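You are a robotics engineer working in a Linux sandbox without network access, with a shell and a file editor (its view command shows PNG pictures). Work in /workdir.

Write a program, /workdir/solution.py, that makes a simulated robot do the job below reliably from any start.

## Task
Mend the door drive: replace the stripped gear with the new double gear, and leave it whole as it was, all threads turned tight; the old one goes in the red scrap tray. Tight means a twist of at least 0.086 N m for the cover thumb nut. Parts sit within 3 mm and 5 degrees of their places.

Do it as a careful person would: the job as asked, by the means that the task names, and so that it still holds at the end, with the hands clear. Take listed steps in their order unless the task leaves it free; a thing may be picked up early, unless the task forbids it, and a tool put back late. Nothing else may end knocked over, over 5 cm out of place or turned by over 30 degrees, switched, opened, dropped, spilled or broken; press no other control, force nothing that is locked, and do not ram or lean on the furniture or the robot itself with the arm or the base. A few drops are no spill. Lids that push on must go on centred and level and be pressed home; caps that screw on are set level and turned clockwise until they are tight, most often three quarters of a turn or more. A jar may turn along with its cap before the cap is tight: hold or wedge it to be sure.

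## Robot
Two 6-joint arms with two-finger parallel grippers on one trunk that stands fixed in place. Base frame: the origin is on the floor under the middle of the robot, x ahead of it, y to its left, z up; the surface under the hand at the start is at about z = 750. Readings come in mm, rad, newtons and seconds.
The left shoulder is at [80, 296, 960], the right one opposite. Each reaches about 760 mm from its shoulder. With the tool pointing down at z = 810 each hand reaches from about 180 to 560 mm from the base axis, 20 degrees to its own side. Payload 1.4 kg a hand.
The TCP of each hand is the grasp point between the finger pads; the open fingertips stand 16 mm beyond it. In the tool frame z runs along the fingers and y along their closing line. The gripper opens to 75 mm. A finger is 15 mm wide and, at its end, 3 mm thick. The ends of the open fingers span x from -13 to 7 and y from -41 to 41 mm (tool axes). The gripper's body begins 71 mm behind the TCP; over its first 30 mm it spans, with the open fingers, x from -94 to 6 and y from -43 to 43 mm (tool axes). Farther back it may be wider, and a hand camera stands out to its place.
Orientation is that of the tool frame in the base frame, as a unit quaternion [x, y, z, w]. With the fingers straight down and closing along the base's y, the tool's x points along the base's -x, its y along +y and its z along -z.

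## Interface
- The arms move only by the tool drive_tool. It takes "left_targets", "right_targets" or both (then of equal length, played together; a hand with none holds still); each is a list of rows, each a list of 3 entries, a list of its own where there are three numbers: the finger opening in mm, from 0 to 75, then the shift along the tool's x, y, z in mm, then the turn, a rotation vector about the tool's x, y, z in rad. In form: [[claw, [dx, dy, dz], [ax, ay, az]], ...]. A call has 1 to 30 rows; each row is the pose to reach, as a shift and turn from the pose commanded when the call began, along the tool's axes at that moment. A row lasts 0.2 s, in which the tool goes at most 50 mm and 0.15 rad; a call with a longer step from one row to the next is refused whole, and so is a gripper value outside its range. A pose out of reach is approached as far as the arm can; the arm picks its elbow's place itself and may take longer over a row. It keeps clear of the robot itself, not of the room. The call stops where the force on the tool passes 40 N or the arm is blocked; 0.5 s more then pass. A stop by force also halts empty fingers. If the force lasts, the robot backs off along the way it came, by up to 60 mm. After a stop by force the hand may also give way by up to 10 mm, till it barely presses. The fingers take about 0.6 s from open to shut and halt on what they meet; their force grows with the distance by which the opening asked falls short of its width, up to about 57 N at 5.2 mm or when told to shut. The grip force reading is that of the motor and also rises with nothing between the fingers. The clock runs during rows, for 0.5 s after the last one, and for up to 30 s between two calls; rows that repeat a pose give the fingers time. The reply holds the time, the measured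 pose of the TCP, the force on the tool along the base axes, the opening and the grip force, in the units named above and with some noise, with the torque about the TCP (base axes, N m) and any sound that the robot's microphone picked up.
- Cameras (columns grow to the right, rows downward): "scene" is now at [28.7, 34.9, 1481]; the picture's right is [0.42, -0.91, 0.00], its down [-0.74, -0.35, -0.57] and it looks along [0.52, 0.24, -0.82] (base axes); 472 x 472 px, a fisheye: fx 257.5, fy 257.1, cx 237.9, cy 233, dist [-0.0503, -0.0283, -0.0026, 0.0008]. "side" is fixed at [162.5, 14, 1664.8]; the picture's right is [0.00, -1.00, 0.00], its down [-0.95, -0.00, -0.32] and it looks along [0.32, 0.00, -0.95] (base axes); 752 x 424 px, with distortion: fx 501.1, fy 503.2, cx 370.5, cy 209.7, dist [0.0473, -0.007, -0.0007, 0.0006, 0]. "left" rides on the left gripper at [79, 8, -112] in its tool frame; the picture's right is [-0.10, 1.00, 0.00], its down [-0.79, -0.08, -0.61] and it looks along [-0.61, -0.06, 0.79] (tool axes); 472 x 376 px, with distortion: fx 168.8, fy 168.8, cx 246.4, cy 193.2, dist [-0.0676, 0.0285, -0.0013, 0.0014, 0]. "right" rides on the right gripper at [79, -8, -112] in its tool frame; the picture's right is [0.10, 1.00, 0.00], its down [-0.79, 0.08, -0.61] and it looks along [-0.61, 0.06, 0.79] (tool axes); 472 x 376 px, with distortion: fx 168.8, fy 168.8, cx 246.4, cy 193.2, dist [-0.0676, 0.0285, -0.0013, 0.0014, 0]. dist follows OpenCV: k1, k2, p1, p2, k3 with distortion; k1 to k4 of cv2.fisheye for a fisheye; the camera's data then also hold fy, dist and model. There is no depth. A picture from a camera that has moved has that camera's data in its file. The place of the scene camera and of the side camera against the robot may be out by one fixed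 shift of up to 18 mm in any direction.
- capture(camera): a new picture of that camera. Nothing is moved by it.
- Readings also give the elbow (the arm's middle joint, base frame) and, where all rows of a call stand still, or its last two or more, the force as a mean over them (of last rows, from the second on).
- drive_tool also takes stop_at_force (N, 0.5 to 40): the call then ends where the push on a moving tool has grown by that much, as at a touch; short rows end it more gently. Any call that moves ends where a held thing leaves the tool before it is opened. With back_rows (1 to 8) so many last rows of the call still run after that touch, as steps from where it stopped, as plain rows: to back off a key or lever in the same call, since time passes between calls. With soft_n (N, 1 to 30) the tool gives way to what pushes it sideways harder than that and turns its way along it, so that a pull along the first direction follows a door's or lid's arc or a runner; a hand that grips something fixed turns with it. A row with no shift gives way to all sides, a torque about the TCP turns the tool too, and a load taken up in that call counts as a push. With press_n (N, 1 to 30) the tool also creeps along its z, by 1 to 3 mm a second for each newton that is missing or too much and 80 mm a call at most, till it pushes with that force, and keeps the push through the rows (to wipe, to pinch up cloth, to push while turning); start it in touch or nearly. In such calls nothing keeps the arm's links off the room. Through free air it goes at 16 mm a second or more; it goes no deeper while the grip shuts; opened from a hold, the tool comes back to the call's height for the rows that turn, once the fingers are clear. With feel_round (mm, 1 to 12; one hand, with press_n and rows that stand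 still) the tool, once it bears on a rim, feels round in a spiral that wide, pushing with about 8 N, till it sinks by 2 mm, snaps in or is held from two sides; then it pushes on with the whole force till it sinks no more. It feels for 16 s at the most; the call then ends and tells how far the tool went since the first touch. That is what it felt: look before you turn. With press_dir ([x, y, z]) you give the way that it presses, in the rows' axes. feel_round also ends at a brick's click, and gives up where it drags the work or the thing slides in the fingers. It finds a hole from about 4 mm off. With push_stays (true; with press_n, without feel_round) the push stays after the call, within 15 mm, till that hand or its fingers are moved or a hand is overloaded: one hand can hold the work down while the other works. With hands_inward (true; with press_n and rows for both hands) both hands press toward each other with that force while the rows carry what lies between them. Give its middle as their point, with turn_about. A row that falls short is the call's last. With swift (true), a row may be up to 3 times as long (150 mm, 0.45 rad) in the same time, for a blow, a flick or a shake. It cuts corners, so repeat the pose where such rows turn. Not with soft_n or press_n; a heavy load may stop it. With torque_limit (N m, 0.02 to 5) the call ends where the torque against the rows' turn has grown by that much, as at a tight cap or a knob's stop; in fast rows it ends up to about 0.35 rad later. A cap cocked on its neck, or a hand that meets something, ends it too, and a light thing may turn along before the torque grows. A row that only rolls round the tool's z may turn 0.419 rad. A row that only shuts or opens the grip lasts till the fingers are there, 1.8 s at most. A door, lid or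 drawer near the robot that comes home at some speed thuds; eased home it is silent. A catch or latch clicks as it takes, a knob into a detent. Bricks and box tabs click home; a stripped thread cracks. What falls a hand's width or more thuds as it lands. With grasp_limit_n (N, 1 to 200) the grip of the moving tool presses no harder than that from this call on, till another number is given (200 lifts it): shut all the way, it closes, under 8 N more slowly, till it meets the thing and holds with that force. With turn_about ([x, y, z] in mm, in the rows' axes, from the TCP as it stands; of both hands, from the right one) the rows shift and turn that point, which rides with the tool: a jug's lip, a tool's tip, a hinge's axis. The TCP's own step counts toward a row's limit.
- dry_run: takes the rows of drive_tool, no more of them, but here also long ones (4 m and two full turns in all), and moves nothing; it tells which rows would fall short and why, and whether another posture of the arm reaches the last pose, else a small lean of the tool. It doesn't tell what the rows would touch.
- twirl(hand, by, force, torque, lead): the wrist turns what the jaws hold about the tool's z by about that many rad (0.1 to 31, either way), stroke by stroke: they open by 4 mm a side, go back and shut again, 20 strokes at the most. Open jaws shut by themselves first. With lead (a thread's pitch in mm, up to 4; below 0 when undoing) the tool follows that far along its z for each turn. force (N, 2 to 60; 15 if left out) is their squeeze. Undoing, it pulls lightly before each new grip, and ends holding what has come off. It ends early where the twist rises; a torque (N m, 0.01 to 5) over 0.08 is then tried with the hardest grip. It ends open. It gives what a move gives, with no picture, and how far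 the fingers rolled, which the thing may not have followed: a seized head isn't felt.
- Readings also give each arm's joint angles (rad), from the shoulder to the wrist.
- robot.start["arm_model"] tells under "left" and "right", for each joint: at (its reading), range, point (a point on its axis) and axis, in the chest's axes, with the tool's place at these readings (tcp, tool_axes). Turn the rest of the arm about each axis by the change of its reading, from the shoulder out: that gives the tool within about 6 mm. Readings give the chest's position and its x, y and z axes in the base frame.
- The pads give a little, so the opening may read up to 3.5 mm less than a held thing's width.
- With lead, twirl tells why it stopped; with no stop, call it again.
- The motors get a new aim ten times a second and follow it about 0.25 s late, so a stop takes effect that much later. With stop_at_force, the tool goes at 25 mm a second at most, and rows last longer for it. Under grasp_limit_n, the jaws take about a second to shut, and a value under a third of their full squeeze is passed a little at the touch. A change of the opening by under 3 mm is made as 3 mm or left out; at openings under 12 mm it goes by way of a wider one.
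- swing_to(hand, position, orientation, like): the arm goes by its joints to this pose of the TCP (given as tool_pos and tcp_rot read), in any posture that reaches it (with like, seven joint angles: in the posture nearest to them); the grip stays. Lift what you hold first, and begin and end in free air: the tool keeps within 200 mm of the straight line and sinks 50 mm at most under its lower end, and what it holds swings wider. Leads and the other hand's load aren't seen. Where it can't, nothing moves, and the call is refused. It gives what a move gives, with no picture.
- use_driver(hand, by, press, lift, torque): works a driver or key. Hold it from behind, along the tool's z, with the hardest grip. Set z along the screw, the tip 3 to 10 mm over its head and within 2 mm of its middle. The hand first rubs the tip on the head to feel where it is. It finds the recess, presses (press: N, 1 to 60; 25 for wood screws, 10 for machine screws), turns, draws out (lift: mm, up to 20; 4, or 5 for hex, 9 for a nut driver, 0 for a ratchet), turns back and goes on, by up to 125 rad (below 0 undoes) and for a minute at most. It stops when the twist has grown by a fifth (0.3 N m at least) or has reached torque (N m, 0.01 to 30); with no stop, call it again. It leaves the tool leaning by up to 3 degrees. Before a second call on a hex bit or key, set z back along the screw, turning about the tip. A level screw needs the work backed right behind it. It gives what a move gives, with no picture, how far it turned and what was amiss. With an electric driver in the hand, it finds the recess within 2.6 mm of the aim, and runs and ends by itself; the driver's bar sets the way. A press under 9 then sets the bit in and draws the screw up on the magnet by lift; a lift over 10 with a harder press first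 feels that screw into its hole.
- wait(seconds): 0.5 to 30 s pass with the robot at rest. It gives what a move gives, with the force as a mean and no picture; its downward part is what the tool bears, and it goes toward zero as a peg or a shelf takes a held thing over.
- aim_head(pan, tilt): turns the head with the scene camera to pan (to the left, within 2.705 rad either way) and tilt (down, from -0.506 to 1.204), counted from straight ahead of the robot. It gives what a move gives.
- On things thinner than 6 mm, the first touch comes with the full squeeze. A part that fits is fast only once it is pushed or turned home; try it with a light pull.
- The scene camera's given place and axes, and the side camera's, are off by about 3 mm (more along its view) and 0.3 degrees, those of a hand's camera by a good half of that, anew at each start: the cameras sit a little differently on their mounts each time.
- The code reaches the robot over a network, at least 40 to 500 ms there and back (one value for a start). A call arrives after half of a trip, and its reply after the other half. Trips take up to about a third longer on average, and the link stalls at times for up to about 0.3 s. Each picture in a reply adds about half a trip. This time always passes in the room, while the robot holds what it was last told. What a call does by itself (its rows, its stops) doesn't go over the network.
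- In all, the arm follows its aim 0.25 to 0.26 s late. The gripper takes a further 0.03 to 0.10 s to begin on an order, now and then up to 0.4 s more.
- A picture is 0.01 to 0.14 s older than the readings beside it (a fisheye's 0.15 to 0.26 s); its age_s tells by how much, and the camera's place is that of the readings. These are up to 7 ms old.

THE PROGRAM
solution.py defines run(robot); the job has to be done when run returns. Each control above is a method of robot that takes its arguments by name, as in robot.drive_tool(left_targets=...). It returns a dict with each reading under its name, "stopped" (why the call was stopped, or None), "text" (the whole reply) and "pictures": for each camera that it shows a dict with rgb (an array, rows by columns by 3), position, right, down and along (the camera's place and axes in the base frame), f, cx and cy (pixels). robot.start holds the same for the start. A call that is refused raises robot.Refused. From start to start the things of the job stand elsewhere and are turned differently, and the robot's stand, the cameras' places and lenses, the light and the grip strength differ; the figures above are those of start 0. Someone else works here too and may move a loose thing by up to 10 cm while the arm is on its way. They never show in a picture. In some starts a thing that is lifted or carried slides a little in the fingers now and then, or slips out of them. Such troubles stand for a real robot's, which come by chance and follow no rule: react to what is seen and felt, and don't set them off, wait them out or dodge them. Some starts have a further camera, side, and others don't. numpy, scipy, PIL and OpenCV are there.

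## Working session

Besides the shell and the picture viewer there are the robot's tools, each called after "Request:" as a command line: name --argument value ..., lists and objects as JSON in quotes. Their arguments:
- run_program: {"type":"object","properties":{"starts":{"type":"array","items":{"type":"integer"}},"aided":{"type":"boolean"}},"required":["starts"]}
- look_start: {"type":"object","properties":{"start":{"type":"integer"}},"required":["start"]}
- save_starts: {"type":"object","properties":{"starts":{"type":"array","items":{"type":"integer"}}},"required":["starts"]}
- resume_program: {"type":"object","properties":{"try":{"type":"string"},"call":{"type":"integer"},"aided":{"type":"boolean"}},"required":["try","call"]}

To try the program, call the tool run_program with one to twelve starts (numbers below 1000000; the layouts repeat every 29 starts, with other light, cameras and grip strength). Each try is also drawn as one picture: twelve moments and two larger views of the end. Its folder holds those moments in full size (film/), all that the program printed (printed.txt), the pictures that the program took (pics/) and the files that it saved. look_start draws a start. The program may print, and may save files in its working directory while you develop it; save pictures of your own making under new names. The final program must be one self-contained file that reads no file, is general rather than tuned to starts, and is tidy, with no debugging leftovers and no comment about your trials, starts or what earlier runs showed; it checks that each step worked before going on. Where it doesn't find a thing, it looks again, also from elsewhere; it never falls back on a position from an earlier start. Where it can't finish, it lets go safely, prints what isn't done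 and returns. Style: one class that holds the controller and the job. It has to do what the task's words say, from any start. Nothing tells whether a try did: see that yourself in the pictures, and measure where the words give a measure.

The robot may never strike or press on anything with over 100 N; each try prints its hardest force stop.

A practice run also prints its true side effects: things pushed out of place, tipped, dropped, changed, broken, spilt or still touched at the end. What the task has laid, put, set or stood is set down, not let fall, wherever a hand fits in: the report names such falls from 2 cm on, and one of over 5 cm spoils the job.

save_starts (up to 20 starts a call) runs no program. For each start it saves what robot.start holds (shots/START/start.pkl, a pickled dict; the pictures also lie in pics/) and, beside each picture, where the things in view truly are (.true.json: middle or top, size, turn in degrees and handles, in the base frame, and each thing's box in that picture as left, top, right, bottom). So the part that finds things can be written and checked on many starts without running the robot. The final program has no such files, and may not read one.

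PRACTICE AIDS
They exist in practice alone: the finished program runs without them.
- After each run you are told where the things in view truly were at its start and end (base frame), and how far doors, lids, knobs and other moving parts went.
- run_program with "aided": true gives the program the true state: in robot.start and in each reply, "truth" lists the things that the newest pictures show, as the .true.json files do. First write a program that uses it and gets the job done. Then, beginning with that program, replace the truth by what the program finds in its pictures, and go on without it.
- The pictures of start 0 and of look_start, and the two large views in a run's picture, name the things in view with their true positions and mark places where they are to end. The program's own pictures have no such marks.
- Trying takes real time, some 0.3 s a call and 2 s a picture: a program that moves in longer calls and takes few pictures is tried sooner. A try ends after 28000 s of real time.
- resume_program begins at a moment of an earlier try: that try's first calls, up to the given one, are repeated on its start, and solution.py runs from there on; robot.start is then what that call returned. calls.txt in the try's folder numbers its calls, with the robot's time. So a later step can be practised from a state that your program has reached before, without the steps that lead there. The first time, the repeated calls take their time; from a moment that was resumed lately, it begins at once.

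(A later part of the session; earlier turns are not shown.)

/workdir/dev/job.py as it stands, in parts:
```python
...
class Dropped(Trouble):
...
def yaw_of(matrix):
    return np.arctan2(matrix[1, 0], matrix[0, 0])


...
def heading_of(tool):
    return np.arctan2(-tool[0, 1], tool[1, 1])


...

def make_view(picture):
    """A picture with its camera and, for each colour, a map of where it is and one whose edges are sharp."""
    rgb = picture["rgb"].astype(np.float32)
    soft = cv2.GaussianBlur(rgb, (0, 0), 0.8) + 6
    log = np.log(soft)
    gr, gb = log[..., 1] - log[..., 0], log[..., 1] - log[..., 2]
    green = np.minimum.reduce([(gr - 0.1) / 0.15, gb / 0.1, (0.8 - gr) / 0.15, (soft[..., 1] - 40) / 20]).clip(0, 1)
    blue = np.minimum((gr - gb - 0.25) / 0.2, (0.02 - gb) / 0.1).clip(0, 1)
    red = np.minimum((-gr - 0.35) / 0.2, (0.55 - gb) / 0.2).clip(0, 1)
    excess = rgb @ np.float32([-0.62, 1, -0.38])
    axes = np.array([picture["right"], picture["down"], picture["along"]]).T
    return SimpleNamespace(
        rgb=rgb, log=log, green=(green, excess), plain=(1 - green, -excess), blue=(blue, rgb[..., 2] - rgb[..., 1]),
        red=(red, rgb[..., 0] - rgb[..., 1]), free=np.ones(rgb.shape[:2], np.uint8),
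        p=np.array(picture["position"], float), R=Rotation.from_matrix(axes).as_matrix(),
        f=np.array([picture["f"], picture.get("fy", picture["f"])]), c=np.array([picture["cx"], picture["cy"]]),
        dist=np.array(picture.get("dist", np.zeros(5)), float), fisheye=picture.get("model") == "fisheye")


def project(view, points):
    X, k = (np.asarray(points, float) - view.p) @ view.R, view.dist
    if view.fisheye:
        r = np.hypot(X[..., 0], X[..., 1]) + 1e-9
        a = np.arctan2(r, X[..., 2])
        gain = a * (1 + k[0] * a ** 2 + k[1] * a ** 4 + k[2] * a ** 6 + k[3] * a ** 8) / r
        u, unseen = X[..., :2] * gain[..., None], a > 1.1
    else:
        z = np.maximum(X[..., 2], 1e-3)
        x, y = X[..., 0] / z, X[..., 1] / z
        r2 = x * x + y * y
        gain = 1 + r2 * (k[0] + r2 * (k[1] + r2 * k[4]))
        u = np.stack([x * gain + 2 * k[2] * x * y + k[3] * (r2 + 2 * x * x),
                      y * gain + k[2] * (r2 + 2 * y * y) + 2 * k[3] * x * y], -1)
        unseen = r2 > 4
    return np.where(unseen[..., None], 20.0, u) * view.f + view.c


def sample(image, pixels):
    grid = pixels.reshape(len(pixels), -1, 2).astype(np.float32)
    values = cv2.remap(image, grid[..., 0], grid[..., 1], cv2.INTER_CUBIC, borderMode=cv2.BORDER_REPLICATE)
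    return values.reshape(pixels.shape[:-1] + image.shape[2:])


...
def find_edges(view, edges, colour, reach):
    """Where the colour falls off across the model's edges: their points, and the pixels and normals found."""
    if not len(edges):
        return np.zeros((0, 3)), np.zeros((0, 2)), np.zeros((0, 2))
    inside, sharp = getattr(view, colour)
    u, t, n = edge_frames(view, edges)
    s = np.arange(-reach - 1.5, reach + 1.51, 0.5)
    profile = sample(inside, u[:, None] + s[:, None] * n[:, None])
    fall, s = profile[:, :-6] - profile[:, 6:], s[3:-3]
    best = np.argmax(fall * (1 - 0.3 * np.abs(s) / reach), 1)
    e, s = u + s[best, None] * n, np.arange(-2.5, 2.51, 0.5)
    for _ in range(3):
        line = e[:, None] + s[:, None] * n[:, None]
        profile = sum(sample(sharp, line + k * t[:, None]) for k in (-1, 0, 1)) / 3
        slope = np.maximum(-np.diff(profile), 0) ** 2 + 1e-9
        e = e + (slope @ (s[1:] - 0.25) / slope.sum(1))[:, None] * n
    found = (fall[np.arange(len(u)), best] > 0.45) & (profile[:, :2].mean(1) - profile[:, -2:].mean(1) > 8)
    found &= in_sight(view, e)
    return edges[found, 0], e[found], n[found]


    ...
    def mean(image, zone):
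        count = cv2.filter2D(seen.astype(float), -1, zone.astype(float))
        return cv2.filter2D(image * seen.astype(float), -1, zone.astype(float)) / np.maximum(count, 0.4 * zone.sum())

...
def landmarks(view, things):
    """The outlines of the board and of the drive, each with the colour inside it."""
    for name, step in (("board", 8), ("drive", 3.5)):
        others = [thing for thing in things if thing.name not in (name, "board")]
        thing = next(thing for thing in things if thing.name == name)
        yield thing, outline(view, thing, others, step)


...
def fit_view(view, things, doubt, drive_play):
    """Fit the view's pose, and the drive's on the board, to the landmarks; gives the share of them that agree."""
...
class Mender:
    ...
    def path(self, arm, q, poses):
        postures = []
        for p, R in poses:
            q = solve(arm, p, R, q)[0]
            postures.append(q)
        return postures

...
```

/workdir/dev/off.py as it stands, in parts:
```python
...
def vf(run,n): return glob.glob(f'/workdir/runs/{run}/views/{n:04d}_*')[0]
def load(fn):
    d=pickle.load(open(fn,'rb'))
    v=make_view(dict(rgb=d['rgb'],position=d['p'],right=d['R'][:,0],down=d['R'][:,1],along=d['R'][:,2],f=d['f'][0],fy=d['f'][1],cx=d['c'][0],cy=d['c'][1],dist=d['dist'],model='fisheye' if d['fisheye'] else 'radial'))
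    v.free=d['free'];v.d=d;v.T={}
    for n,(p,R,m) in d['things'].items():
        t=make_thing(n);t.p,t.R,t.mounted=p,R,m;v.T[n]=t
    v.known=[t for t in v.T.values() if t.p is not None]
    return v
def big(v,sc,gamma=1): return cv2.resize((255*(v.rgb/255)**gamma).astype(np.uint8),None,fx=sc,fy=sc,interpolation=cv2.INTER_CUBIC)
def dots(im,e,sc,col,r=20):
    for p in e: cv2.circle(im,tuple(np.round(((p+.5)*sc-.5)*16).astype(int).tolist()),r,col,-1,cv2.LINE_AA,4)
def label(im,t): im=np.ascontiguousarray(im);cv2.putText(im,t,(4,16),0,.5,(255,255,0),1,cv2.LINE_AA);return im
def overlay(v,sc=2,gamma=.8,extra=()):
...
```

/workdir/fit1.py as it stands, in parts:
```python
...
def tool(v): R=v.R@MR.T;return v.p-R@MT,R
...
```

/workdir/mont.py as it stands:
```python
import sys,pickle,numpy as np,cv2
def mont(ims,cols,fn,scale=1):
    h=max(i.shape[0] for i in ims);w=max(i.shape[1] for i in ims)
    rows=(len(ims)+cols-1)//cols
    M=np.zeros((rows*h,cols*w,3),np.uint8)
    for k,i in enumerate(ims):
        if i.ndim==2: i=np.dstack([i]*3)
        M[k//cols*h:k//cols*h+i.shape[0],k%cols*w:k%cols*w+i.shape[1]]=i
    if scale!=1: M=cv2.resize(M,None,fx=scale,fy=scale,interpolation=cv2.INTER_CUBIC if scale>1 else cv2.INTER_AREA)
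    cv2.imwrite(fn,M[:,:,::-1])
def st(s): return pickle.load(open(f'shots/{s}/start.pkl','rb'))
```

```bash
cd /workdir; cat > dev/t1.py <<'E'
from off import *
ims=[]
for run,n in (('012_start22',27),('012_start22',6),('012_start0',6),('012_start0',12),('012_start5',12),('012_start3',14)):
    try: v=load(vf(run,n))
    except Exception as e: print(run,n,e);continue
    ims.append(label(overlay(v,1.4),f'{run} {n}'))
mont(ims,3,'/workdir/v/a.png')
E
cd dev; python t1.py; ls ../runs/012_start*/views; cut -c1-260 ../runs/012_start22/log.txt | head -60
```

```text
../runs/012_start0/views:
0004_head.pkl
0006_overlook.pkl
0008_close_in.pkl
0010_close_in.pkl
0012_close_in.pkl
0014_grip_nut.pkl
0016_grasp.pkl
0023_run.pkl
0025_run.pkl
0028_run.pkl
0031_run.pkl

../runs/012_start22/views:
0004_head.pkl
0006_overlook.pkl
0008_close_in.pkl
0010_close_in.pkl
0012_close_in.pkl
0014_close_in.pkl
0016_grip_nut.pkl
0018_grip_nut.pkl
0020_grasp.pkl
0027_run.pkl
0034_run.pkl
0036_run.pkl
0038_run.pkl
0040_run.pkl
0042_run.pkl
0044_run.pkl
0045_run.pkl
0048_run.pkl
0051_run.pkl

../runs/012_start3/views:
0004_head.pkl
0006_overlook.pkl
0008_close_in.pkl
0010_close_in.pkl
0012_close_in.pkl
0014_grasp.pkl
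0021_run.pkl
0024_grasp.pkl
0031_run.pkl
0033_run.pkl
0035_run.pkl
0037_run.pkl
0039_run.pkl
0041_run.pkl
0042_run.pkl
0045_run.pkl
0048_run.pkl

../runs/012_start5/views:
0004_head.pkl
0006_overlook.pkl
0008_close_in.pkl
0010_close_in.pkl
0012_close_in.pkl
0014_grip_nut.pkl
0016_grip_nut.pkl
0018_grasp.pkl
0025_run.pkl
0029_run.pkl
0032_run.pkl
0035_run.pkl
    spot True tray est [207.   73.5  -0. ] 1.2 true [205.  62.   0.] 0 tilt 0
    spot True new gear est [-233.9   44.2    0. ] -0.0 true [-228.    46.    -0.5] 115 tilt 0
found drive est [-1.2 34.3  0. ] 2.0 true [ 0. 30.  0.] 0 tilt 0 tray est [207.   73.5  -0. ] 1.2 true [205.  62.   0.] 0 tilt 0 new gear est [-233.9   44.2    0. ] -0.0 true [-228.    46.    -0.5] 115 tilt 0
6 14s overlook G [-64.   41.7 127.9] h -0.02 surp [-4.2  6.4 -5.2] sh 0.75 0.79  op 74.9 | nut est [ 5.1 31.  67. ] 0.4 true [ 0.  30.  66.5] 0 tilt 0 | D [ 5.1 31. ] 0.4 [ 0. 30.] 0.0
range 0.20943951023931956 -1.0278048998199556 2.7721951001800456 0.8721951001800442
8 16s close_in G [  5.4  34.8 100.8] h -0.01 surp [ 0.   1.6 -0.1] sh 0.95 0.97  op 38.1 | nut est [ 5.  31.1 67. ] 0.2 true [ 0.  30.  66.5] 0 tilt 0 | D [ 5.  31.1] 0.2 [ 0. 30.] 0.0
10 19s close_in G [ 3.1 29.2 84.5] h -0.00 surp [-1.6 -0.9 -0.9] sh 0.97 1.00  op 38.1 | nut est [ 5. 31. 67.] 0.1 true [ 0.  30.  66.5] 0 tilt 0 | D [ 5. 31.] 0.1 [ 0. 30.] 0.0
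12 21s close_in G [ 2.9 29.4 76. ] h 0.00 surp [-0.1 -0.   1.6] sh 0.96 1.00  op 38.1 | nut est [ 5. 31. 67.] 0.1 true [ 0.  30.  66.5] 0 tilt 0 | D [ 5. 31.] 0.1 [ 0. 30.] 0.0
14 22s close_in G [ 5.3 31.9 75.1] h 0.00 surp [ 0.4 -0.1 -0.2] sh 0.94 1.00  op 38.1 | nut est [ 5. 31. 67.] 0.1 true [ 0.  30.  66.5] 0 tilt 0 | D [ 5. 31.] 0.1 [ 0. 30.] 0.0
16 24s grip_nut G [ 2.7 28.4 72.6] h 0.00 surp [-0.4 -0.4 -0.7] sh 0.99 1.00  op 38.1 | nut est [ 5.  30.9 67. ] 0.1 true [ 0.  30.  66.5] 0 tilt 0 | D [ 5.  30.9] 0.1 [ 0. 30.] 0.0
18 26s grip_nut G [ 5.3 31.3 78.5] h -0.00 surp [0.1 0.4 0.2] sh 0.94 1.00  op 38.1 | nut est [ 5.  30.9 67. ] 0.1 true [ 0.  30.  66.5] 0 tilt 0 | D [ 5.  30.9] 0.1 [ 0. 30.] 0.0
20 29s grasp G [ 6.5 33.4 79.3] h -0.00 surp [ 0.4 -0.5 -0.2] sh 0.87 1.00  op 16.3 | nut est [ 5.  30.9 67. ] 0.1 true [ 0.  30.  66.5] 0 tilt 0 | D [ 5.  30.9] 0.1 [ 0. 30.] 0.0
   >> gripped h -0.004 lag [  3.7 -16.2   0.9   4.8  -4.2   1.1] F [-0.7, 1.2, 0.7] T [-0.04, -0.06, 0.01] Tz 0.002 grip 28.1 16.3
   >> undo 0.03 h 0.020 lag [ -3.3   9.4  -3.2 -13.2  -0.   18.1] F [0.7, -0.9, 1.5] T [0.06, 0.11, -0.12] Tz 0.096 grip 28.0 16.3
   >> undo 0.06 h 0.047 lag [ -0.4 -11.4   1.9  -1.   -3.1  16.8] F [-1.2, 1.6, 0.1] T [0.01, 0.01, -0.13] Tz 0.125 grip 28.1 16.3
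   >> undo 0.10 h 0.090 lag [-4.2  6.5 -2.  -2.9 -2.5 17.8] F [-1.5, 1.2, -0.8] T [0.08, 0.12, -0.12] Tz 0.095 grip 28.4 16.3
   >> undo 0.20 h 0.193 lag [ -2.4 -14.5   7.7  -5.6  -2.9  17.1] F [0.0, -1.0, -0.2] T [-0.01, 0.08, -0.11] Tz 0.092 grip 28.1 16.3
   >> undo 0.50 h 0.501 lag [ -4.7 -13.8   7.8  -3.6  -8.8   8. ] F [4.9, -5.2, 1.4] T [0.08, -0.02, -0.09] Tz 0.100 grip 28.1 16.3
   >> undo 1.50 h 1.497 lag [ -3.8  -4.4 -16.3  21.5 -13.2  14. ] F [-1.9, 1.9, -0.6] T [-0.06, -0.08, -0.09] Tz 0.075 grip 27.8 16.3
27 40s run G [ 3.8 42.2 74. ] h 1.49 surp [ 2.1  7.2 -5.2] sh 0.72 0.95  op 16.3 | nut est [ 5.1 39.1 62. ] 85.1 true [ 0.  30.  67.5] 84 tilt 0 | D [ 5.  30.7] -0.1 [ 0. 30.] 0.0
   >> do 0.60 h 0.609 lag [  8.7  10.8  -7.5  17.   -3.5 -12.8] F [-4.1, 4.9, 0.4] T [-0.18, -0.02, 0.07] Tz -0.085 grip 28.1 16.3
   >> do 0.30 h 0.307 lag [  2.1  12.7  -9.5  12.8  -2.3 -10.9] F [-4.1, 3.9, 0.2] T [-0.06, -0.05, 0.06] Tz -0.052 grip 28.2 16.3
   >> do 0.20 h 0.208 lag [  4.7  13.6 -10.1  12.7  -8.4 -13.7] F [-4.8, 4.1, -0.9] T [-0.08, -0.12, 0.08] Tz -0.057 grip 28.0 16.3
   >> do 0.10 h 0.114 lag [  4.9  14.4 -11.5  13.5  -7.3 -19.9] F [-4.6, 5.4, -1.6] T [-0.09, -0.05, 0.1] Tz -0.089 grip 27.8 16.3
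   >> do 0.05 h 0.066 lag [  4.8  13.5  -9.3  11.2  -8.4 -21.9] F [-3.5, 3.7, 0.9] T [-0.1, -0.04, 0.11] Tz -0.100 grip 28.0 16.3
   >> do 0.00 h 0.016 lag [  4.5  14.7 -11.8  13.4  -9.2 -22.7] F [-4.2, 3.7, -0.2] T [-0.07, -0.1, 0.13] Tz -0.107 grip 28.4 16.3
34 51s run G [ 6.4 32.  79.3] h 0.02 surp [-0.2 -0.4  0.7] sh 0.98 0.99  op 16.3 | nut est [ 5.  30.7 67.1] 1.1 true [ 0.  30.  66.5] 1 tilt 0 | D [ 5.  30.7] 0.0 [ 0. 30.] 0.0
   >> do -0.05 h -0.030 lag [ -0.3  11.5  -4.2   5.6 -10.5 -23. ] F [-1.6, -0.2, 1.0] T [0.02, -0.11, 0.18] Tz -0.155 grip 28.2 16.3
36 53s run G [ 6.7 31.8 79.1] h -0.03 surp [ 1.5 -1.5  0.1] sh 0.87 0.99  op 16.3 | nut est [ 5.1 30.5 66.9] -1.9 true [ 0.  30.  66.5] -1 tilt 0 | D [ 5.  30.7] 0.0 [ 0. 30.] 0.0
   >> do -0.10 h -0.084 lag [ -2.9   6.5  -9.6   8.2  -8.6 -22.1] F [-5.8, 4.7, -0.3] T [0.01, -0.07, 0.19] Tz -0.172 grip 28.2 16.3
38 55s run G [ 6.5 31.8 79.4] h -0.09 surp [0.4 0.1 0.2] sh 0.99 0.99  op 16.3 | nut est [ 4.9 30.5 67.2] -4.9 true [ 0.  30.  66.5] -3 tilt 0 | D [ 4.9 30.7] 0.0 [ 0. 30.] 0.0
   >> do -0.15 h -0.131 lag [  2.6   5.1  -8.2  10.1  -3.9 -27.8] F [-1.6, 0.6, 0.4] T [0.03, -0.02, 0.26] Tz -0.251 grip 28.3 16.3
40 58s run G [ 6.6 31.6 79.4] h -0.13 surp [-1.7  0.8 -0.3] sh 0.99 0.99  op 16.3 | nut est [ 4.9 30.4 67.1] -7.3 true [ 0.  30.  66.5] -5 tilt 0 | D [ 4.9 30.6] 0.1 [ 0. 30.] 0.0
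   >> do -0.20 h -0.170 lag [  5.   11.   -3.    4.9  -4.7 -37. ] F [-1.5, 1.3, 1.5] T [-0.1, -0.04, 0.21] Tz -0.193 grip 28.0 16.3
42 60s run G [ 6.6 31.6 79.4] h -0.17 surp [-0.5  0.6  0.2] sh 0.98 0.99  op 16.3 | nut est [ 4.9 30.4 67.2] -9.7 true [ 0.  30.  66.5] -7 tilt 0 | D [ 4.9 30.6] 0.1 [ 0. 30.] 0.0
   >> do -0.30 h -0.277 lag [  6.6  12.5  -6.    5.7  -3.7 -27.8] F [-5.8, 4.7, 0.3] T [-0.1, -0.17, 0.25] Tz -0.205 grip 29.3 16.6
44 62s run G [ 6.8 31.5 79.2] h -0.28 surp [0.4 0.3 0.1] sh 0.98 0.98  op 16.6 | nut est [ 4.9 30.5 67. ] -15.9 true [ 0.  30.  66.5] -11 tilt 0 | D [ 4.9 30.7] -0.0 [ 0. 30.] 0.0
45 62s run G [ 6.7 31.6 79.1] h -0.28 surp [-0.   0.1 -0.1] sh 0.98 0.98  op 16.6 | nut est [ 4.9 30.6 66.9] -15.9 true [ 0.  30.  66.5] -11 tilt 0 | D [ 4.9 30.7] -0.0 [ 0. 30.] 0.0
   >> after h -0.281 lag [  6.5  12.8  -6.1   5.2  -3.5 -25. ] F [-5.2, 4.4, -0.5] T [-0.04, -0.13, 0.18] Tz -0.148 grip 29.1 16.6
   >> open h -0.275 lag [  9.1  14.6  -7.8   7.2  -3.2 -28.2] F [0.0, -0.6, 0.1] T [-0.02, -0.02, -0.02] Tz 0.025 grip 0.0 38.4
48 66s run G [ 6.8 31.6 79. ] h -0.28 surp [ 0.9 -0.7 -0.6] sh 0.98 0.98  op 38.4 | nut est [ 4.9 30.8 67. ] 0.0 true [ 0.  30.  66.5] -12 tilt 0 | D [ 4.9 30.8] 0.0 [ 0. 30.] 0.0
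   >> up h -0.285 lag [ -1.3 -18.7  -9.    8.8  -5.1   0.6] F [0.9, -0.5, -1.4] T [-0.05, -0.02, -0.02] Tz 0.027 grip 0.0 38.4
   >> down h -0.285 lag [-0.3 17.2 -3.4  1.5 -0.1  3.5] F [1.1, -0.7, 1.8] T [0.04, 0.01, -0.03] Tz 0.025 grip 0.0 38.4
51 71s run G [  6.8  30.3 100.3] h -0.29 surp [-0.  -0.4  0.2] sh 0.98 0.97  op 38.4 | nut est [ 4.8 30.7 67. ] 0.1 true [ 0.  30.  66.5] -12 tilt 0 | D [ 4.8 30.7] 0.1 [ 0. 30.] 0.0
SAVED end at call 52
```

View /workdir/v/a.png

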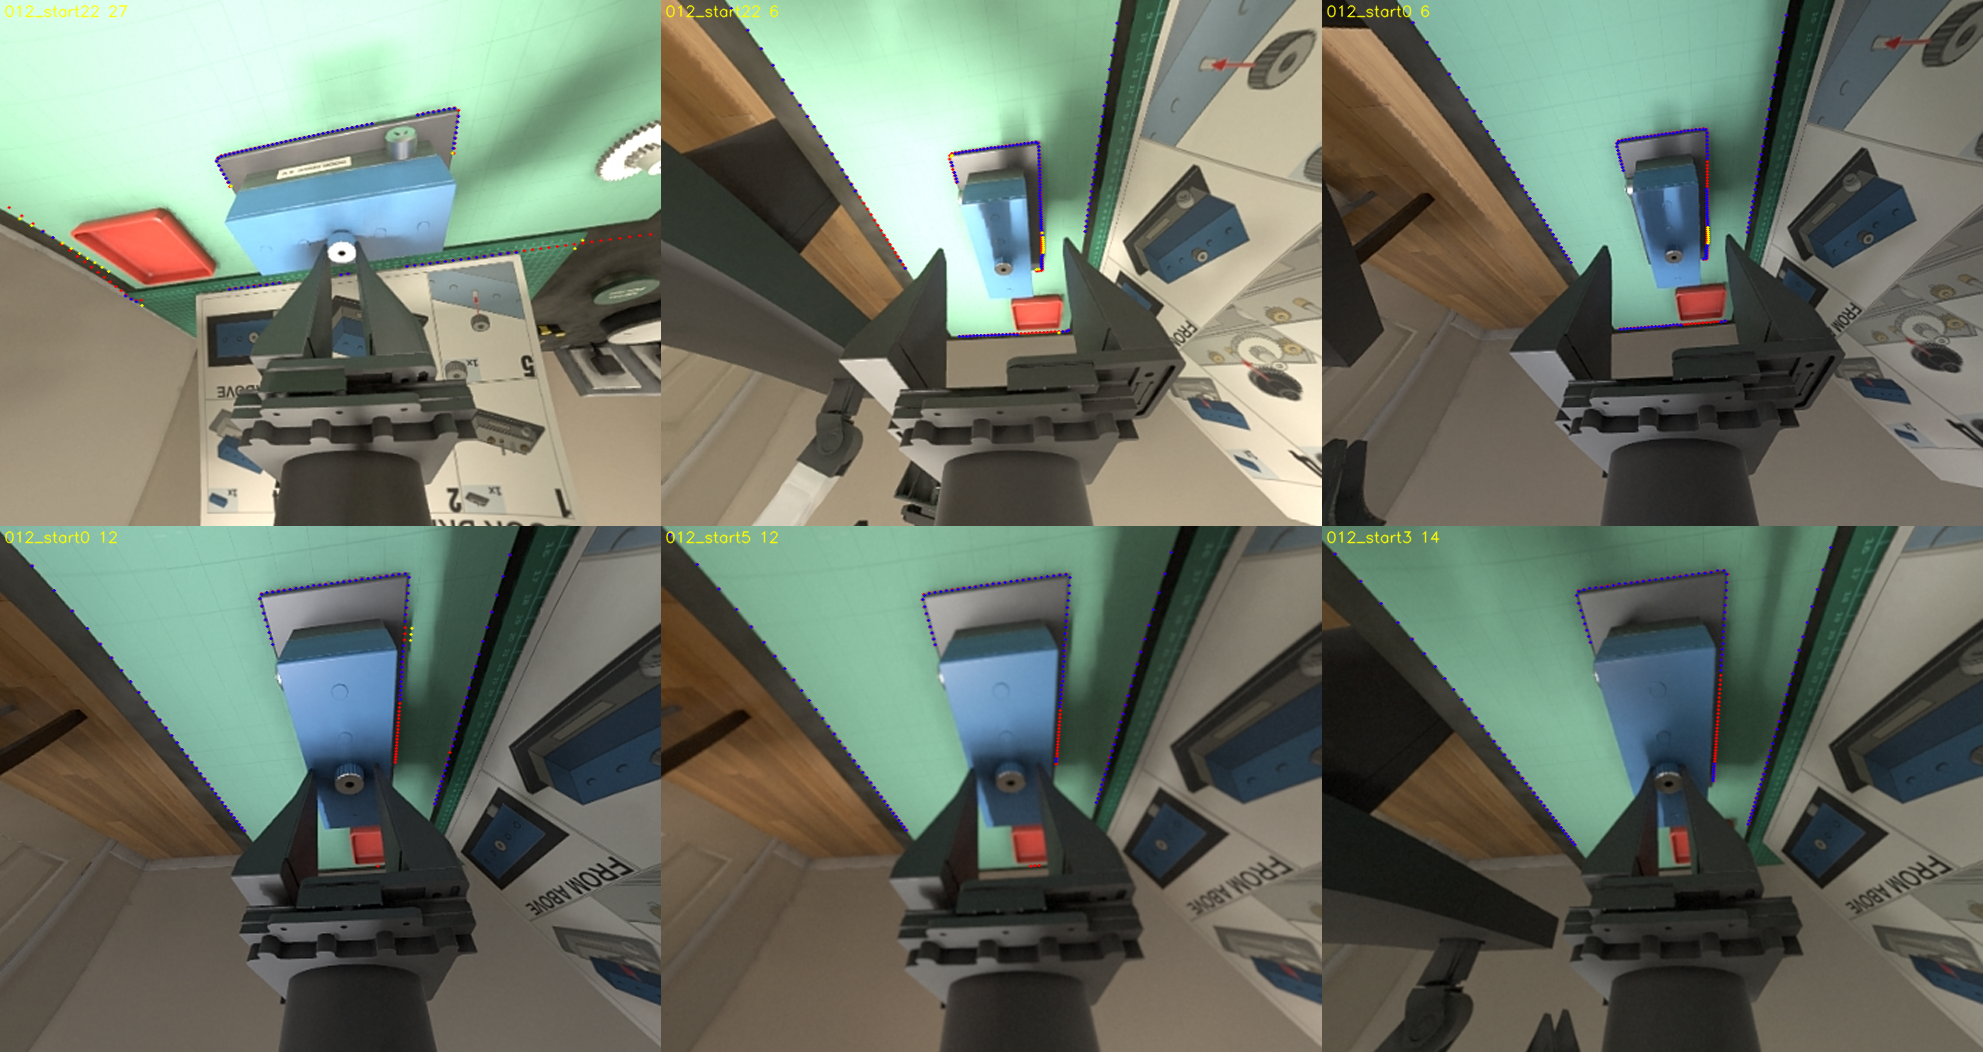

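```bash
cd /workdir/dev; cat > t2.py <<'E'
from off import *
from mont import st
for s in range(32):
    S=st(s);o=f'{s:2d}'
    for cam in ('left','right','scene'):
        rgb=cv2.GaussianBlur(S['pictures'][cam]['rgb'].astype(np.float32),(0,0),1.5)+1
        L=np.log(rgb);gr,gb=L[...,1]-L[...,0],L[...,1]-L[...,2]
        m=(gr>.12)&(gb>.04)&(rgb[...,1]>90)&(gr<.6)
        if m.sum()<300: o+=' | none';continue
        # grey ref: wrist
        g=(np.median(gr[340:370,220:260]),np.median(gb[340:370,220:260]),np.median(rgb[340:370,220:260,1]))
        o+=' | G %3.0f %3.0f gr %.2f %.2f gb %.2f %.2f'%(np.median(rgb[...,1][m]),np.percentile(rgb[...,1][m],98),np.percentile(gr[m],5),np.median(gr[m]),np.percentile(gb[m],5),np.median(gb[m]))
        if cam!='scene': o+=' w %.2f %.2f %.0f'%g
    print(o)
E
python t2.py
```

```text
Traceback (most recent call last):
  File "/workdir/dev/t2.py", line 4, in <module>
    S=st(s);o=f'{s:2d}'
  File "/workdir/mont.py", line 11, in st
    def st(s): return pickle.load(open(f'shots/{s}/start.pkl','rb'))
                                  ~~~~^^^^^^^^^^^^^^^^^^^^^^^^^^^^^
FileNotFoundError: [Errno 2] No such file or directory: 'shots/0/start.pkl'
```

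```bash
cd /workdir; sed -i "s#f'shots/#f'/workdir/shots/#" mont.py; cd dev; python t2.py
```

```text
 0 | G 161 200 gr 0.36 0.42 gb 0.14 0.15 w -0.04 0.03 37 | G 177 222 gr 0.32 0.43 gb 0.13 0.15 w -0.04 0.06 38 | G 130 161 gr 0.32 0.44 gb 0.12 0.17
 1 | G 148 188 gr 0.41 0.46 gb 0.18 0.19 w -0.01 0.09 39 | G 156 198 gr 0.35 0.41 gb 0.22 0.24 w -0.09 0.19 35 | G 160 217 gr 0.20 0.39 gb 0.18 0.24
 2 | G 155 196 gr 0.37 0.42 gb 0.20 0.21 w -0.07 0.07 36 | G 173 222 gr 0.35 0.43 gb 0.19 0.20 w -0.06 0.10 34 | G 133 171 gr 0.28 0.42 gb 0.19 0.25
 3 | G 154 217 gr 0.30 0.41 gb 0.20 0.23 w -0.02 0.07 58 | G 166 231 gr 0.29 0.40 gb 0.20 0.23 w -0.06 0.13 41 | G 158 225 gr 0.22 0.37 gb 0.19 0.24
 4 | G 152 208 gr 0.32 0.37 gb 0.26 0.28 w -0.09 0.16 47 | G 206 256 gr 0.23 0.37 gb 0.18 0.26 w -0.10 0.17 49 | G 144 178 gr 0.26 0.40 gb 0.19 0.25
 5 | G 167 215 gr 0.30 0.40 gb 0.20 0.23 w -0.07 0.07 56 | G 175 219 gr 0.28 0.39 gb 0.20 0.22 w -0.12 0.14 37 | G 133 169 gr 0.27 0.41 gb 0.18 0.24
 6 | G 187 241 gr 0.29 0.37 gb 0.23 0.24 w -0.07 0.12 60 | G 170 214 gr 0.27 0.38 gb 0.22 0.24 w -0.10 0.17 36 | G 146 185 gr 0.24 0.35 gb 0.23 0.27
 7 | G 185 236 gr 0.31 0.38 gb 0.19 0.21 w -0.07 0.10 47 | G 161 203 gr 0.30 0.37 gb 0.24 0.26 w -0.10 0.17 42 | G 158 201 gr 0.26 0.39 gb 0.17 0.21
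 8 | G 156 197 gr 0.33 0.42 gb 0.20 0.23 w -0.06 0.13 43 | G 138 170 gr 0.39 0.44 gb 0.18 0.21 w -0.08 0.15 31 | G 125 159 gr 0.31 0.43 gb 0.16 0.22
 9 | G 163 228 gr 0.23 0.39 gb 0.15 0.19 w -0.03 0.04 77 | G 169 236 gr 0.32 0.42 gb 0.15 0.17 w -0.05 0.09 46 | G 140 191 gr 0.23 0.41 gb 0.12 0.18
10 | G 140 179 gr 0.42 0.48 gb 0.19 0.22 w 0.01 0.07 48 | G 130 162 gr 0.37 0.41 gb 0.24 0.27 w -0.09 0.16 37 | G 122 155 gr 0.29 0.38 gb 0.24 0.28
11 | G 184 220 gr 0.27 0.42 gb 0.15 0.20 w -0.03 0.07 41 | G 199 244 gr 0.24 0.40 gb 0.17 0.22 w -0.07 0.14 40 | G 182 236 gr 0.18 0.40 gb 0.15 0.22
12 | G 161 201 gr 0.29 0.34 gb 0.20 0.21 w -0.14 0.11 43 | G 194 247 gr 0.25 0.38 gb 0.16 0.18 w -0.09 0.12 48 | G 150 188 gr 0.23 0.35 gb 0.20 0.24
13 | G 145 184 gr 0.37 0.42 gb 0.26 0.28 w -0.05 0.15 48 | G 158 197 gr 0.31 0.41 gb 0.25 0.27 w -0.06 0.15 50 | G 131 165 gr 0.32 0.44 gb 0.21 0.26
14 | G 178 229 gr 0.34 0.44 gb 0.17 0.19 w -0.02 0.07 57 | G 189 235 gr 0.32 0.44 gb 0.17 0.18 w -0.02 0.09 47 | G 169 221 gr 0.22 0.45 gb 0.14 0.19
15 | G 167 216 gr 0.28 0.42 gb 0.17 0.19 w -0.03 0.05 52 | G 175 234 gr 0.27 0.40 gb 0.17 0.18 w -0.07 0.13 43 | G 143 188 gr 0.24 0.38 gb 0.17 0.21
16 | G 169 232 gr 0.24 0.34 gb 0.19 0.25 w -0.10 0.13 49 | G 178 237 gr 0.23 0.35 gb 0.19 0.24 w -0.09 0.16 39 | G 135 213 gr 0.18 0.42 gb 0.10 0.18
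17 | G 167 217 gr 0.32 0.37 gb 0.26 0.28 w -0.06 0.15 37 | G 174 222 gr 0.27 0.33 gb 0.26 0.27 w -0.13 0.21 32 | G 179 242 gr 0.18 0.35 gb 0.20 0.27
18 | G 156 195 gr 0.33 0.38 gb 0.24 0.27 w -0.07 0.13 52 | G 136 166 gr 0.33 0.38 gb 0.24 0.26 w -0.10 0.19 32 | G 155 194 gr 0.27 0.46 gb 0.15 0.21
19 | G 174 234 gr 0.32 0.42 gb 0.14 0.17 w -0.00 0.03 63 | G 178 238 gr 0.34 0.45 gb 0.13 0.17 w 0.02 0.05 54 | G 150 206 gr 0.30 0.45 gb 0.14 0.18
20 | G 153 196 gr 0.33 0.41 gb 0.19 0.21 w -0.06 0.13 30 | G 138 172 gr 0.37 0.41 gb 0.22 0.24 w -0.11 0.23 19 | G 156 204 gr 0.23 0.44 gb 0.12 0.19
21 | G 165 214 gr 0.32 0.38 gb 0.20 0.22 w -0.09 0.09 58 | G 163 203 gr 0.23 0.31 gb 0.24 0.25 w -0.19 0.18 39 | G 144 183 gr 0.25 0.40 gb 0.18 0.24
22 | G 198 256 gr 0.15 0.36 gb 0.07 0.27 w -0.06 0.11 107 | G 194 256 gr 0.17 0.38 gb 0.07 0.26 w -0.03 0.14 58 | G 143 205 gr 0.24 0.35 gb 0.21 0.24
23 | G 139 175 gr 0.31 0.35 gb 0.26 0.29 w -0.14 0.16 44 | G 139 171 gr 0.34 0.39 gb 0.22 0.24 w -0.12 0.17 33 | G 120 148 gr 0.29 0.37 gb 0.27 0.30
24 | G 166 211 gr 0.32 0.42 gb 0.16 0.18 w -0.03 0.03 59 | G 160 207 gr 0.30 0.49 gb 0.12 0.13 w 0.02 0.05 43 | G 116 143 gr 0.31 0.46 gb 0.15 0.19
25 | G 173 217 gr 0.34 0.41 gb 0.19 0.20 w -0.03 0.07 50 | G 160 198 gr 0.31 0.38 gb 0.22 0.23 w -0.10 0.14 37 | G 170 219 gr 0.25 0.45 gb 0.14 0.18
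26 | G 154 225 gr 0.25 0.39 gb 0.18 0.24 w -0.07 0.13 50 | G 154 214 gr 0.27 0.38 gb 0.16 0.20 w -0.08 0.11 43 | G 157 206 gr 0.19 0.39 gb 0.12 0.20
27 | G 139 181 gr 0.34 0.41 gb 0.18 0.21 w -0.06 0.05 61 | G 127 163 gr 0.35 0.41 gb 0.19 0.22 w -0.09 0.10 43 | G 114 144 gr 0.32 0.43 gb 0.18 0.21
28 | G 144 180 gr 0.34 0.41 gb 0.20 0.23 w -0.05 0.08 49 | G 153 188 gr 0.33 0.41 gb 0.18 0.20 w -0.07 0.10 36 | G 111 131 gr 0.32 0.41 gb 0.16 0.20
29 | G 157 199 gr 0.36 0.41 gb 0.21 0.23 w -0.08 0.14 32 | G 178 219 gr 0.30 0.41 gb 0.18 0.19 w -0.07 0.15 32 | G 152 194 gr 0.25 0.46 gb 0.13 0.18
30 | G 157 198 gr 0.36 0.40 gb 0.22 0.24 w -0.08 0.12 36 | G 154 193 gr 0.35 0.40 gb 0.23 0.25 w -0.11 0.20 28 | G 121 152 gr 0.32 0.40 gb 0.20 0.24
31 | G 147 188 gr 0.35 0.39 gb 0.22 0.24 w -0.09 0.13 35 | G 159 203 gr 0.31 0.38 gb 0.22 0.23 w -0.09 0.14 40 | G 148 199 gr 0.21 0.39 gb 0.14 0.21
```

```bash
cd /workdir/dev; cp job.py job_v1.py; python - <<'E'
import re
s=open('job.py').read()
a=s.index('def make_view');b=s.index('def project')
s=s[:a]+'''def balanced(rgb):
    """The picture with its colour cast taken out, by the board's green."""
    r, g, b = np.moveaxis(cv2.blur(rgb, (5, 5))[::2, ::2] + 1, -1, 0)
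    board = (g > 1.2 * r) & (g < 1.8 * r) & (g > 1.08 * b) & (g > 80) & (g < 235)
    if board.sum() < 200:
        return rgb
    return rgb * np.float32([np.median((g / r)[board]) / 1.5, 1, np.median((g / b)[board]) / 1.25]).clip(0.9, 1.1)


def make_view(picture):
    """A picture with its camera and, for each colour, a map of where it is and one whose edges are sharp."""
    rgb = balanced(picture["rgb"].astype(np.float32))
    soft = cv2.GaussianBlur(rgb, (0, 0), 0.8) + 6
    log, (r, g, b) = np.log(soft), np.moveaxis(soft, -1, 0)
    gr, gb = log[..., 1] - log[..., 0], log[..., 1] - log[..., 2]
    green = (np.minimum(g - r, 2.2 * (g - b)) / np.minimum(g, 120) / 0.16 - 0.6).clip(0, 1)
    light = np.minimum((g / cv2.dilate(g, np.ones((9, 9))) - 0.45) / 0.3, (0.75 - gr) / 0.15).clip(0, 1)
    blue = np.minimum((gr - gb - 0.25) / 0.2, (0.02 - gb) / 0.1).clip(0, 1)
    red = np.minimum((-gr - 0.35) / 0.2, (0.55 - gb) / 0.2).clip(0, 1)
    axes = np.array([picture["right"], picture["down"], picture["along"]]).T
    return SimpleNamespace(
        rgb=rgb, log=log, green=(green * light, rgb[..., 1] / 2), plain=(1 - green, rgb @ np.float32([0.62, -1, 0.38])),
        blue=(blue, rgb[..., 2] - rgb[..., 1]), red=(red, rgb[..., 0] - rgb[..., 1]), free=np.ones(g.shape, np.uint8),
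        p=np.array(picture["position"], float), R=Rotation.from_matrix(axes).as_matrix(),
        f=np.array([picture["f"], picture.get("fy", picture["f"])]), c=np.array([picture["cx"], picture["cy"]]),
        dist=np.array(picture.get("dist", np.zeros(5)), float), fisheye=picture.get("model") == "fisheye")


'''+s[b:]
s=s.replace('''    profile = sample(inside, u[:, None] + s[:, None] * n[:, None])
    fall, s = profile[:, :-6] - profile[:, 6:], s[3:-3]
    best''','''    profiles = [sample(image, u[:, None] + s[:, None] * n[:, None]) for image in (inside, sharp)]
    fall, drop = (profile[:, :-6] - profile[:, 6:] for profile in profiles)
    fall, s = fall * (drop > 3), s[3:-3]
    best''')
s=s.replace("profile[:, -2:].mean(1) > 8)","profile[:, -2:].mean(1) > 5)")
open('job.py','w').write(s)
E
cat > t3.py <<'E'
from off import *
import os
def refit(fn,doubt=3):
    v=load(fn);v.p,v.R=v.d['prior']
    for k,t in v.T.items():
        if k in v.d['truth'] and k in('drive',): pass
    sh=fit_view(v,v.known,doubt,3)
    return v,sh
if __name__=='__main__':
  for run in sorted(glob.glob('/workdir/runs/012_*')):
    for fn in sorted(glob.glob(run+'/views/*')):
        if 'head' in fn or 'overlook' in fn: continue
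        v,sh=refit(fn);D=v.T['drive'];tool=v.R@v.d['eye'][1].T;G=v.p-tool@v.d['eye'][0]+tool@[-2,0,10]
        print(os.path.basename(run),os.path.basename(fn)[:10],'%.2f %.2f'%sh,'h %.2f'%heading_of(tool),'op',v.d['opening'],'D',D.p[:2],'%.1f'%np.degrees(yaw_of(D.R)),'G-D',G-D.p,'cam change',v.p-v.d['p'])
E
python t3.py
```

```text
012_start0 0008_close 0.97 0.96 h -0.01 op 38.0 D [ 0.09 31.28] 0.1 G-D [-0.29 -0.6  99.16] cam change [ 0.87  0.72 -0.12]
012_start0 0010_close 0.97 1.00 h -0.00 op 38.0 D [-0.25 31.44] 0.1 G-D [-0.45 -1.1  86.92] cam change [ 0.61  1.03 -0.14]
012_start0 0012_close 0.99 1.00 h -0.00 op 38.0 D [-0.89 31.66] 0.2 G-D [-0.93 -1.45 75.81] cam change [-0.07  1.21 -0.27]
012_start0 0014_grip_ 0.96 1.00 h -0.00 op 38.0 D [-0.83 31.4 ] 0.2 G-D [-0.07 -1.18 76.56] cam change [ 0.02  0.7  -0.13]
012_start0 0016_grasp 0.99 1.00 h 0.00 op 16.4 D [ 0.01 31.23] 0.1 G-D [ 2.16  1.31 76.53] cam change [0.84 0.2  0.05]
012_start0 0023_run.p 0.95 1.00 h 1.49 op 16.4 D [-0.43 33.02] -0.2 G-D [-0.75  1.28 76.15] cam change [-0.79  4.62  1.17]
012_start0 0025_run.p 0.97 0.94 h -0.18 op 16.4 D [-0.81 31.03] 0.1 G-D [ 2.38  0.62 76.32] cam change [-0.03 -0.53  0.35]
012_start0 0028_run.p 0.97 0.95 h -0.18 op 38.3 D [ 0.05 31.31] 0.1 G-D [ 2.39  0.89 76.02] cam change [ 0.84  0.46 -0.02]
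012_start0 0031_run.p 0.96 0.93 h -0.18 op 38.3 D [-0.58 31.  ] 0.1 G-D [ 2.17 -1.35 98.84] cam change [ 0.25 -0.39  0.36]
012_start22 0008_close 0.99 0.97 h -0.01 op 38.1 D [ 2.6  31.27] 0.1 G-D [  0.11   4.14 100.9 ] cam change [-2.96  1.07 -0.25]
012_start22 0010_close 0.97 1.00 h -0.00 op 38.1 D [ 2.89 30.98] 0.1 G-D [-2.14 -1.73 84.95] cam change [-2.49  0.29  0.21]
012_start22 0012_close 0.95 1.00 h 0.00 op 38.1 D [ 5.03 31.18] 0.1 G-D [-2.16 -1.47 76.11] cam change [-0.11  0.52 -0.01]
012_start22 0014_close 0.94 1.00 h 0.00 op 38.1 D [ 4.98 31.04] 0.1 G-D [ 0.22  0.89 75.3 ] cam change [-0.13  0.13  0.12]
012_start22 0016_grip_ 1.00 1.00 h 0.00 op 38.1 D [ 5.03 30.91] 0.1 G-D [-2.46 -2.42 73.03] cam change [-0.3   0.23  0.2 ]
012_start22 0018_grip_ 0.94 1.00 h -0.00 op 38.1 D [ 3.82 31.12] 0.1 G-D [ 0.3   0.58 78.56] cam change [-1.25  0.74 -0.01]
012_start22 0020_grasp 0.99 1.00 h -0.00 op 16.3 D [ 4.15 30.74] 0.1 G-D [ 1.32  2.46 79.85] cam change [-1.17 -0.05  0.4 ]
012_start22 0027_run.p 0.98 0.98 h 1.50 op 16.3 D [ 3.76 32.21] 0.4 G-D [-1.18 -0.02 79.9 ] cam change [  2.59 -26.86  -9.18]
012_start22 0034_run.p 0.99 0.99 h 0.02 op 16.3 D [ 4.16 31.05] 0.1 G-D [ 1.39  2.95 79.46] cam change [-0.89  1.19  0.07]
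012_start22 0036_run.p 0.98 1.00 h -0.03 op 16.3 D [ 4.58 30.72] 0.0 G-D [ 1.53  2.55 79.6 ] cam change [-0.86  0.49  0.19]
012_start22 0038_run.p 0.99 0.99 h -0.09 op 16.3 D [ 4.16 31.04] 0.0 G-D [ 1.69  2.81 79.25] cam change [-0.87  1.24 -0.3 ]
012_start22 0040_run.p 0.99 0.99 h -0.13 op 16.3 D [ 4.02 30.8 ] 0.1 G-D [ 1.73  2.49 79.43] cam change [-1.06  0.55 -0.04]
012_start22 0042_run.p 0.98 0.99 h -0.17 op 16.3 D [ 5.   30.75] 0.1 G-D [ 1.81  2.39 79.4 ] cam change [-0.07  0.41 -0.07]
012_start22 0044_run.p 0.98 0.97 h -0.28 op 16.6 D [ 4.13 30.93] -0.1 G-D [ 2.13  2.34 79.12] cam change [-0.97  0.92 -0.31]
012_start22 0045_run.p 0.98 0.97 h -0.28 op 16.6 D [ 4.17 30.96] -0.0 G-D [ 2.09  2.37 79.05] cam change [-0.96  0.83 -0.27]
012_start22 0048_run.p 0.97 0.96 h -0.28 op 38.4 D [ 3.71 31.29] -0.0 G-D [ 2.2   2.61 78.6 ] cam change [-1.43  1.78 -0.8 ]
012_start22 0051_run.p 0.99 0.98 h -0.29 op 38.4 D [ 1.95 30.61] 0.1 G-D [  2.01   0.85 100.9 ] cam change [-3.53 -0.18  0.27]
012_start3 0008_close 0.96 0.98 h -0.00 op 38.1 D [ 0.7  31.13] 0.1 G-D [ -2.36  -6.04 101.21] cam change [0.21 0.26 0.14]
012_start3 0010_close 0.95 0.99 h -0.00 op 38.1 D [ 0.75 30.82] 0.1 G-D [ 2.6   0.73 89.9 ] cam change [ 0.19 -0.57  0.35]
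012_start3 0012_close 0.98 0.99 h 0.00 op 38.1 D [ 0.28 30.88] 0.1 G-D [ 0.42 -1.03 76.46] cam change [-0.28 -0.26  0.18]
012_start3 0014_grasp 1.00 1.00 h 0.00 op 16.4 D [ 0.48 30.97] 0.2 G-D [-0.13 -0.38 75.37] cam change [-0.04 -0.11  0.16]
012_start3 0021_run.p 1.00 1.00 h 1.50 op 16.4 D [ 0.67 32.33] 0.2 G-D [ 0.94 -1.43 75.32] cam change [-0.21  3.55  1.19]
012_start3 0024_grasp 0.98 1.00 h 1.51 op 16.8 D [ 1.14 32.1 ] 0.1 G-D [ 1.08  1.07 75.29] cam change [0.27 2.81 0.91]
012_start3 0031_run.p 0.99 1.00 h 0.02 op 16.8 D [ 0.79 31.11] 0.1 G-D [ 2.56 -0.33 75.5 ] cam change [ 0.31 -0.06  0.11]
012_start3 0033_run.p 0.99 0.99 h -0.04 op 16.8 D [ 0.8  30.73] 0.1 G-D [ 2.45 -0.62 75.68] cam change [ 0.28 -0.87  0.42]
012_start3 0035_run.p 0.99 0.99 h -0.09 op 16.8 D [ 0.45 30.78] 0.1 G-D [ 2.42 -0.78 75.61] cam change [-0.13 -0.65  0.35]
012_start3 0037_run.p 0.99 0.99 h -0.14 op 16.8 D [ 0.45 30.63] 0.1 G-D [ 2.37 -0.94 75.68] cam change [-0.13 -0.57  0.4 ]
012_start3 0039_run.p 0.99 0.99 h -0.19 op 16.8 D [ 0.4 30.6] 0.1 G-D [ 2.32 -1.14 75.7 ] cam change [-0.12 -0.61  0.47]
012_start3 0041_run.p 0.98 0.98 h -0.29 op 17.1 D [ 0.49 30.49] 0.1 G-D [ 1.71 -1.31 75.76] cam change [-0.03 -0.37  0.35]
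012_start3 0042_run.p 0.98 0.99 h -0.29 op 17.1 D [ 0.48 30.48] 0.1 G-D [ 1.73 -1.31 75.76] cam change [-0.   -0.14  0.29]
012_start3 0045_run.p 0.99 0.99 h -0.30 op 38.1 D [ 0.52 30.56] 0.1 G-D [ 1.95 -0.02 75.77] cam change [-0.01  0.1   0.13]
012_start3 0048_run.p 0.98 0.98 h -0.31 op 38.1 D [ 0.46 30.52] 0.1 G-D [ 1.23 -1.3  98.49] cam change [-0.01 -0.02  0.28]
012_start5 0008_close 0.99 1.00 h -0.01 op 37.9 D [ 0.15 30.29] 0.0 G-D [  4.55  -0.82 106.53] cam change [-0.32 -1.41  0.55]
012_start5 0010_close 0.97 1.00 h -0.00 op 37.9 D [ 0.96 30.59] 0.1 G-D [-2.99 -2.37 84.61] cam change [ 0.57 -0.29  0.21]
012_start5 0012_close 0.98 1.00 h 0.00 op 37.9 D [ 0.26 30.72] 0.2 G-D [-0.62 -1.8  77.93] cam change [-0.02  0.15  0.16]
012_start5 0014_grip_ 0.99 1.00 h 0.00 op 37.9 D [ 0.28 30.83] 0.2 G-D [-1.25 -1.76 74.48] cam change [0.05 0.56 0.06]
012_start5 0016_grip_ 1.00 1.00 h 0.00 op 37.9 D [ 0.28 30.68] 0.2 G-D [-0.91 -1.69 74.62] cam change [-0.03  0.39  0.08]
012_start5 0018_grasp 0.99 0.99 h 0.00 op 16.6 D [ 0.28 30.55] 0.0 G-D [-0.97  0.91 74.72] cam change [0.08 0.31 0.18]
012_start5 0025_run.p 0.99 1.00 h 1.49 op 16.6 D [ 0.62 32.36] 0.1 G-D [-0.56 -2.29 74.84] cam change [-0.47  4.72  1.34]
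012_start5 0029_run.p 0.92 0.95 h -0.59 op 16.8 D [-0.1  29.11] 0.1 G-D [ 1.96  0.28 75.06] cam change [-0.42 -2.77  2.48]
012_start5 0032_run.p 0.94 0.95 h -0.59 op 37.9 D [ 0.08 29.21] 0.0 G-D [ 1.97  0.25 75.04] cam change [-0.22 -2.08  1.97]
012_start5 0035_run.p 0.98 0.97 h -0.60 op 37.9 D [-0.09 29.29] -0.1 G-D [  5.04  -1.16 102.48] cam change [-0.5  -0.65  0.6 ]
```

```bash
cd /workdir/dev; cat > t4.py <<'E'
from off import *
from t3 import refit
import os
from scipy.optimize import least_squares
from scipy.sparse import lil_matrix
def dot(v,P,r=5):
    u=project(v,P);g=cv2.GaussianBlur(v.rgb.mean(-1),(0,0),1.0);x,y=u.round().astype(int)
    w=g[y-r:y+r+1,x-r:x+r+1];d=(cv2.GaussianBlur(g,(0,0),3)-g)[y-r:y+r+1,x-r:x+r+1]
    j,i=np.unravel_index(d.argmax(),d.shape);c=np.array([x-r+i,y-r+j],float)
    for _ in range(4):
        o=np.stack(np.meshgrid(*[np.arange(-3,3.1,.5)]*2),-1);o=o[np.linalg.norm(o,axis=-1)<3.1]
        val=sample(v.rgb.mean(-1),(c+o)[None])[0];wt=np.maximum(0,(val.min()+np.percentile(val,85))/2-val);c=c+wt@o/wt.sum()
    return c
V=[]
for ri,run in enumerate(sorted(glob.glob('/workdir/runs/012_*'))):
    for fn in sorted(glob.glob(run+'/views/*')):
        if 'head' in fn: continue
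        v=load(fn)
        if 'overlook' in fn: fit_view(v,v.known,3,3)
        else: v,sh=refit(fn)
        D=v.T['drive'];F=[]
        for t,edges in landmarks(v,v.known):
            pts,e,n=find_edges(v,edges,t.colour,2);r=((project(v,pts)-e)*n).sum(1);k=np.abs(r)<1.2
            F.append(((pts[k]-t.p)@t.R,e[k],n[k]))
        v.F=F;v.dot=dot(v,D.p+[0,0,80]);v.ri=ri;v.name=os.path.basename(run)[4:]+' '+os.path.basename(fn)[:4]
        v.p0,v.R0=v.p-(D.p-[0,30,0])*[1,0,0],v.R;v.h=heading_of(v.R@v.d['eye'][1].T);V.append(v)
pickle.dump([dict(name=v.name,F=v.F,dot=v.dot,ri=v.ri,p0=v.p0,R0=v.R0,h=v.h,f=v.f,c=v.c,dist=v.dist,fisheye=False) for v in V],open('bund.pkl','wb'))
ims=[]
for v in V[::3]:
    x,y=v.dot.round().astype(int);im=big(v,8)[(y-14)*8:(y+14)*8,(x-14)*8:(x+14)*8].copy()
    dots(im,[v.dot-[x-14,y-14]],8,(0,255,0),30);dots(im,[project(v,v.T['drive'].p+[0,0,80])-[x-14,y-14]],8,(255,0,0),30);ims.append(label(im,v.name+' %.1f'%v.h))
mont(ims,7,'/workdir/v/a.png')
E
python t4.py
```

```text
(no output)
```

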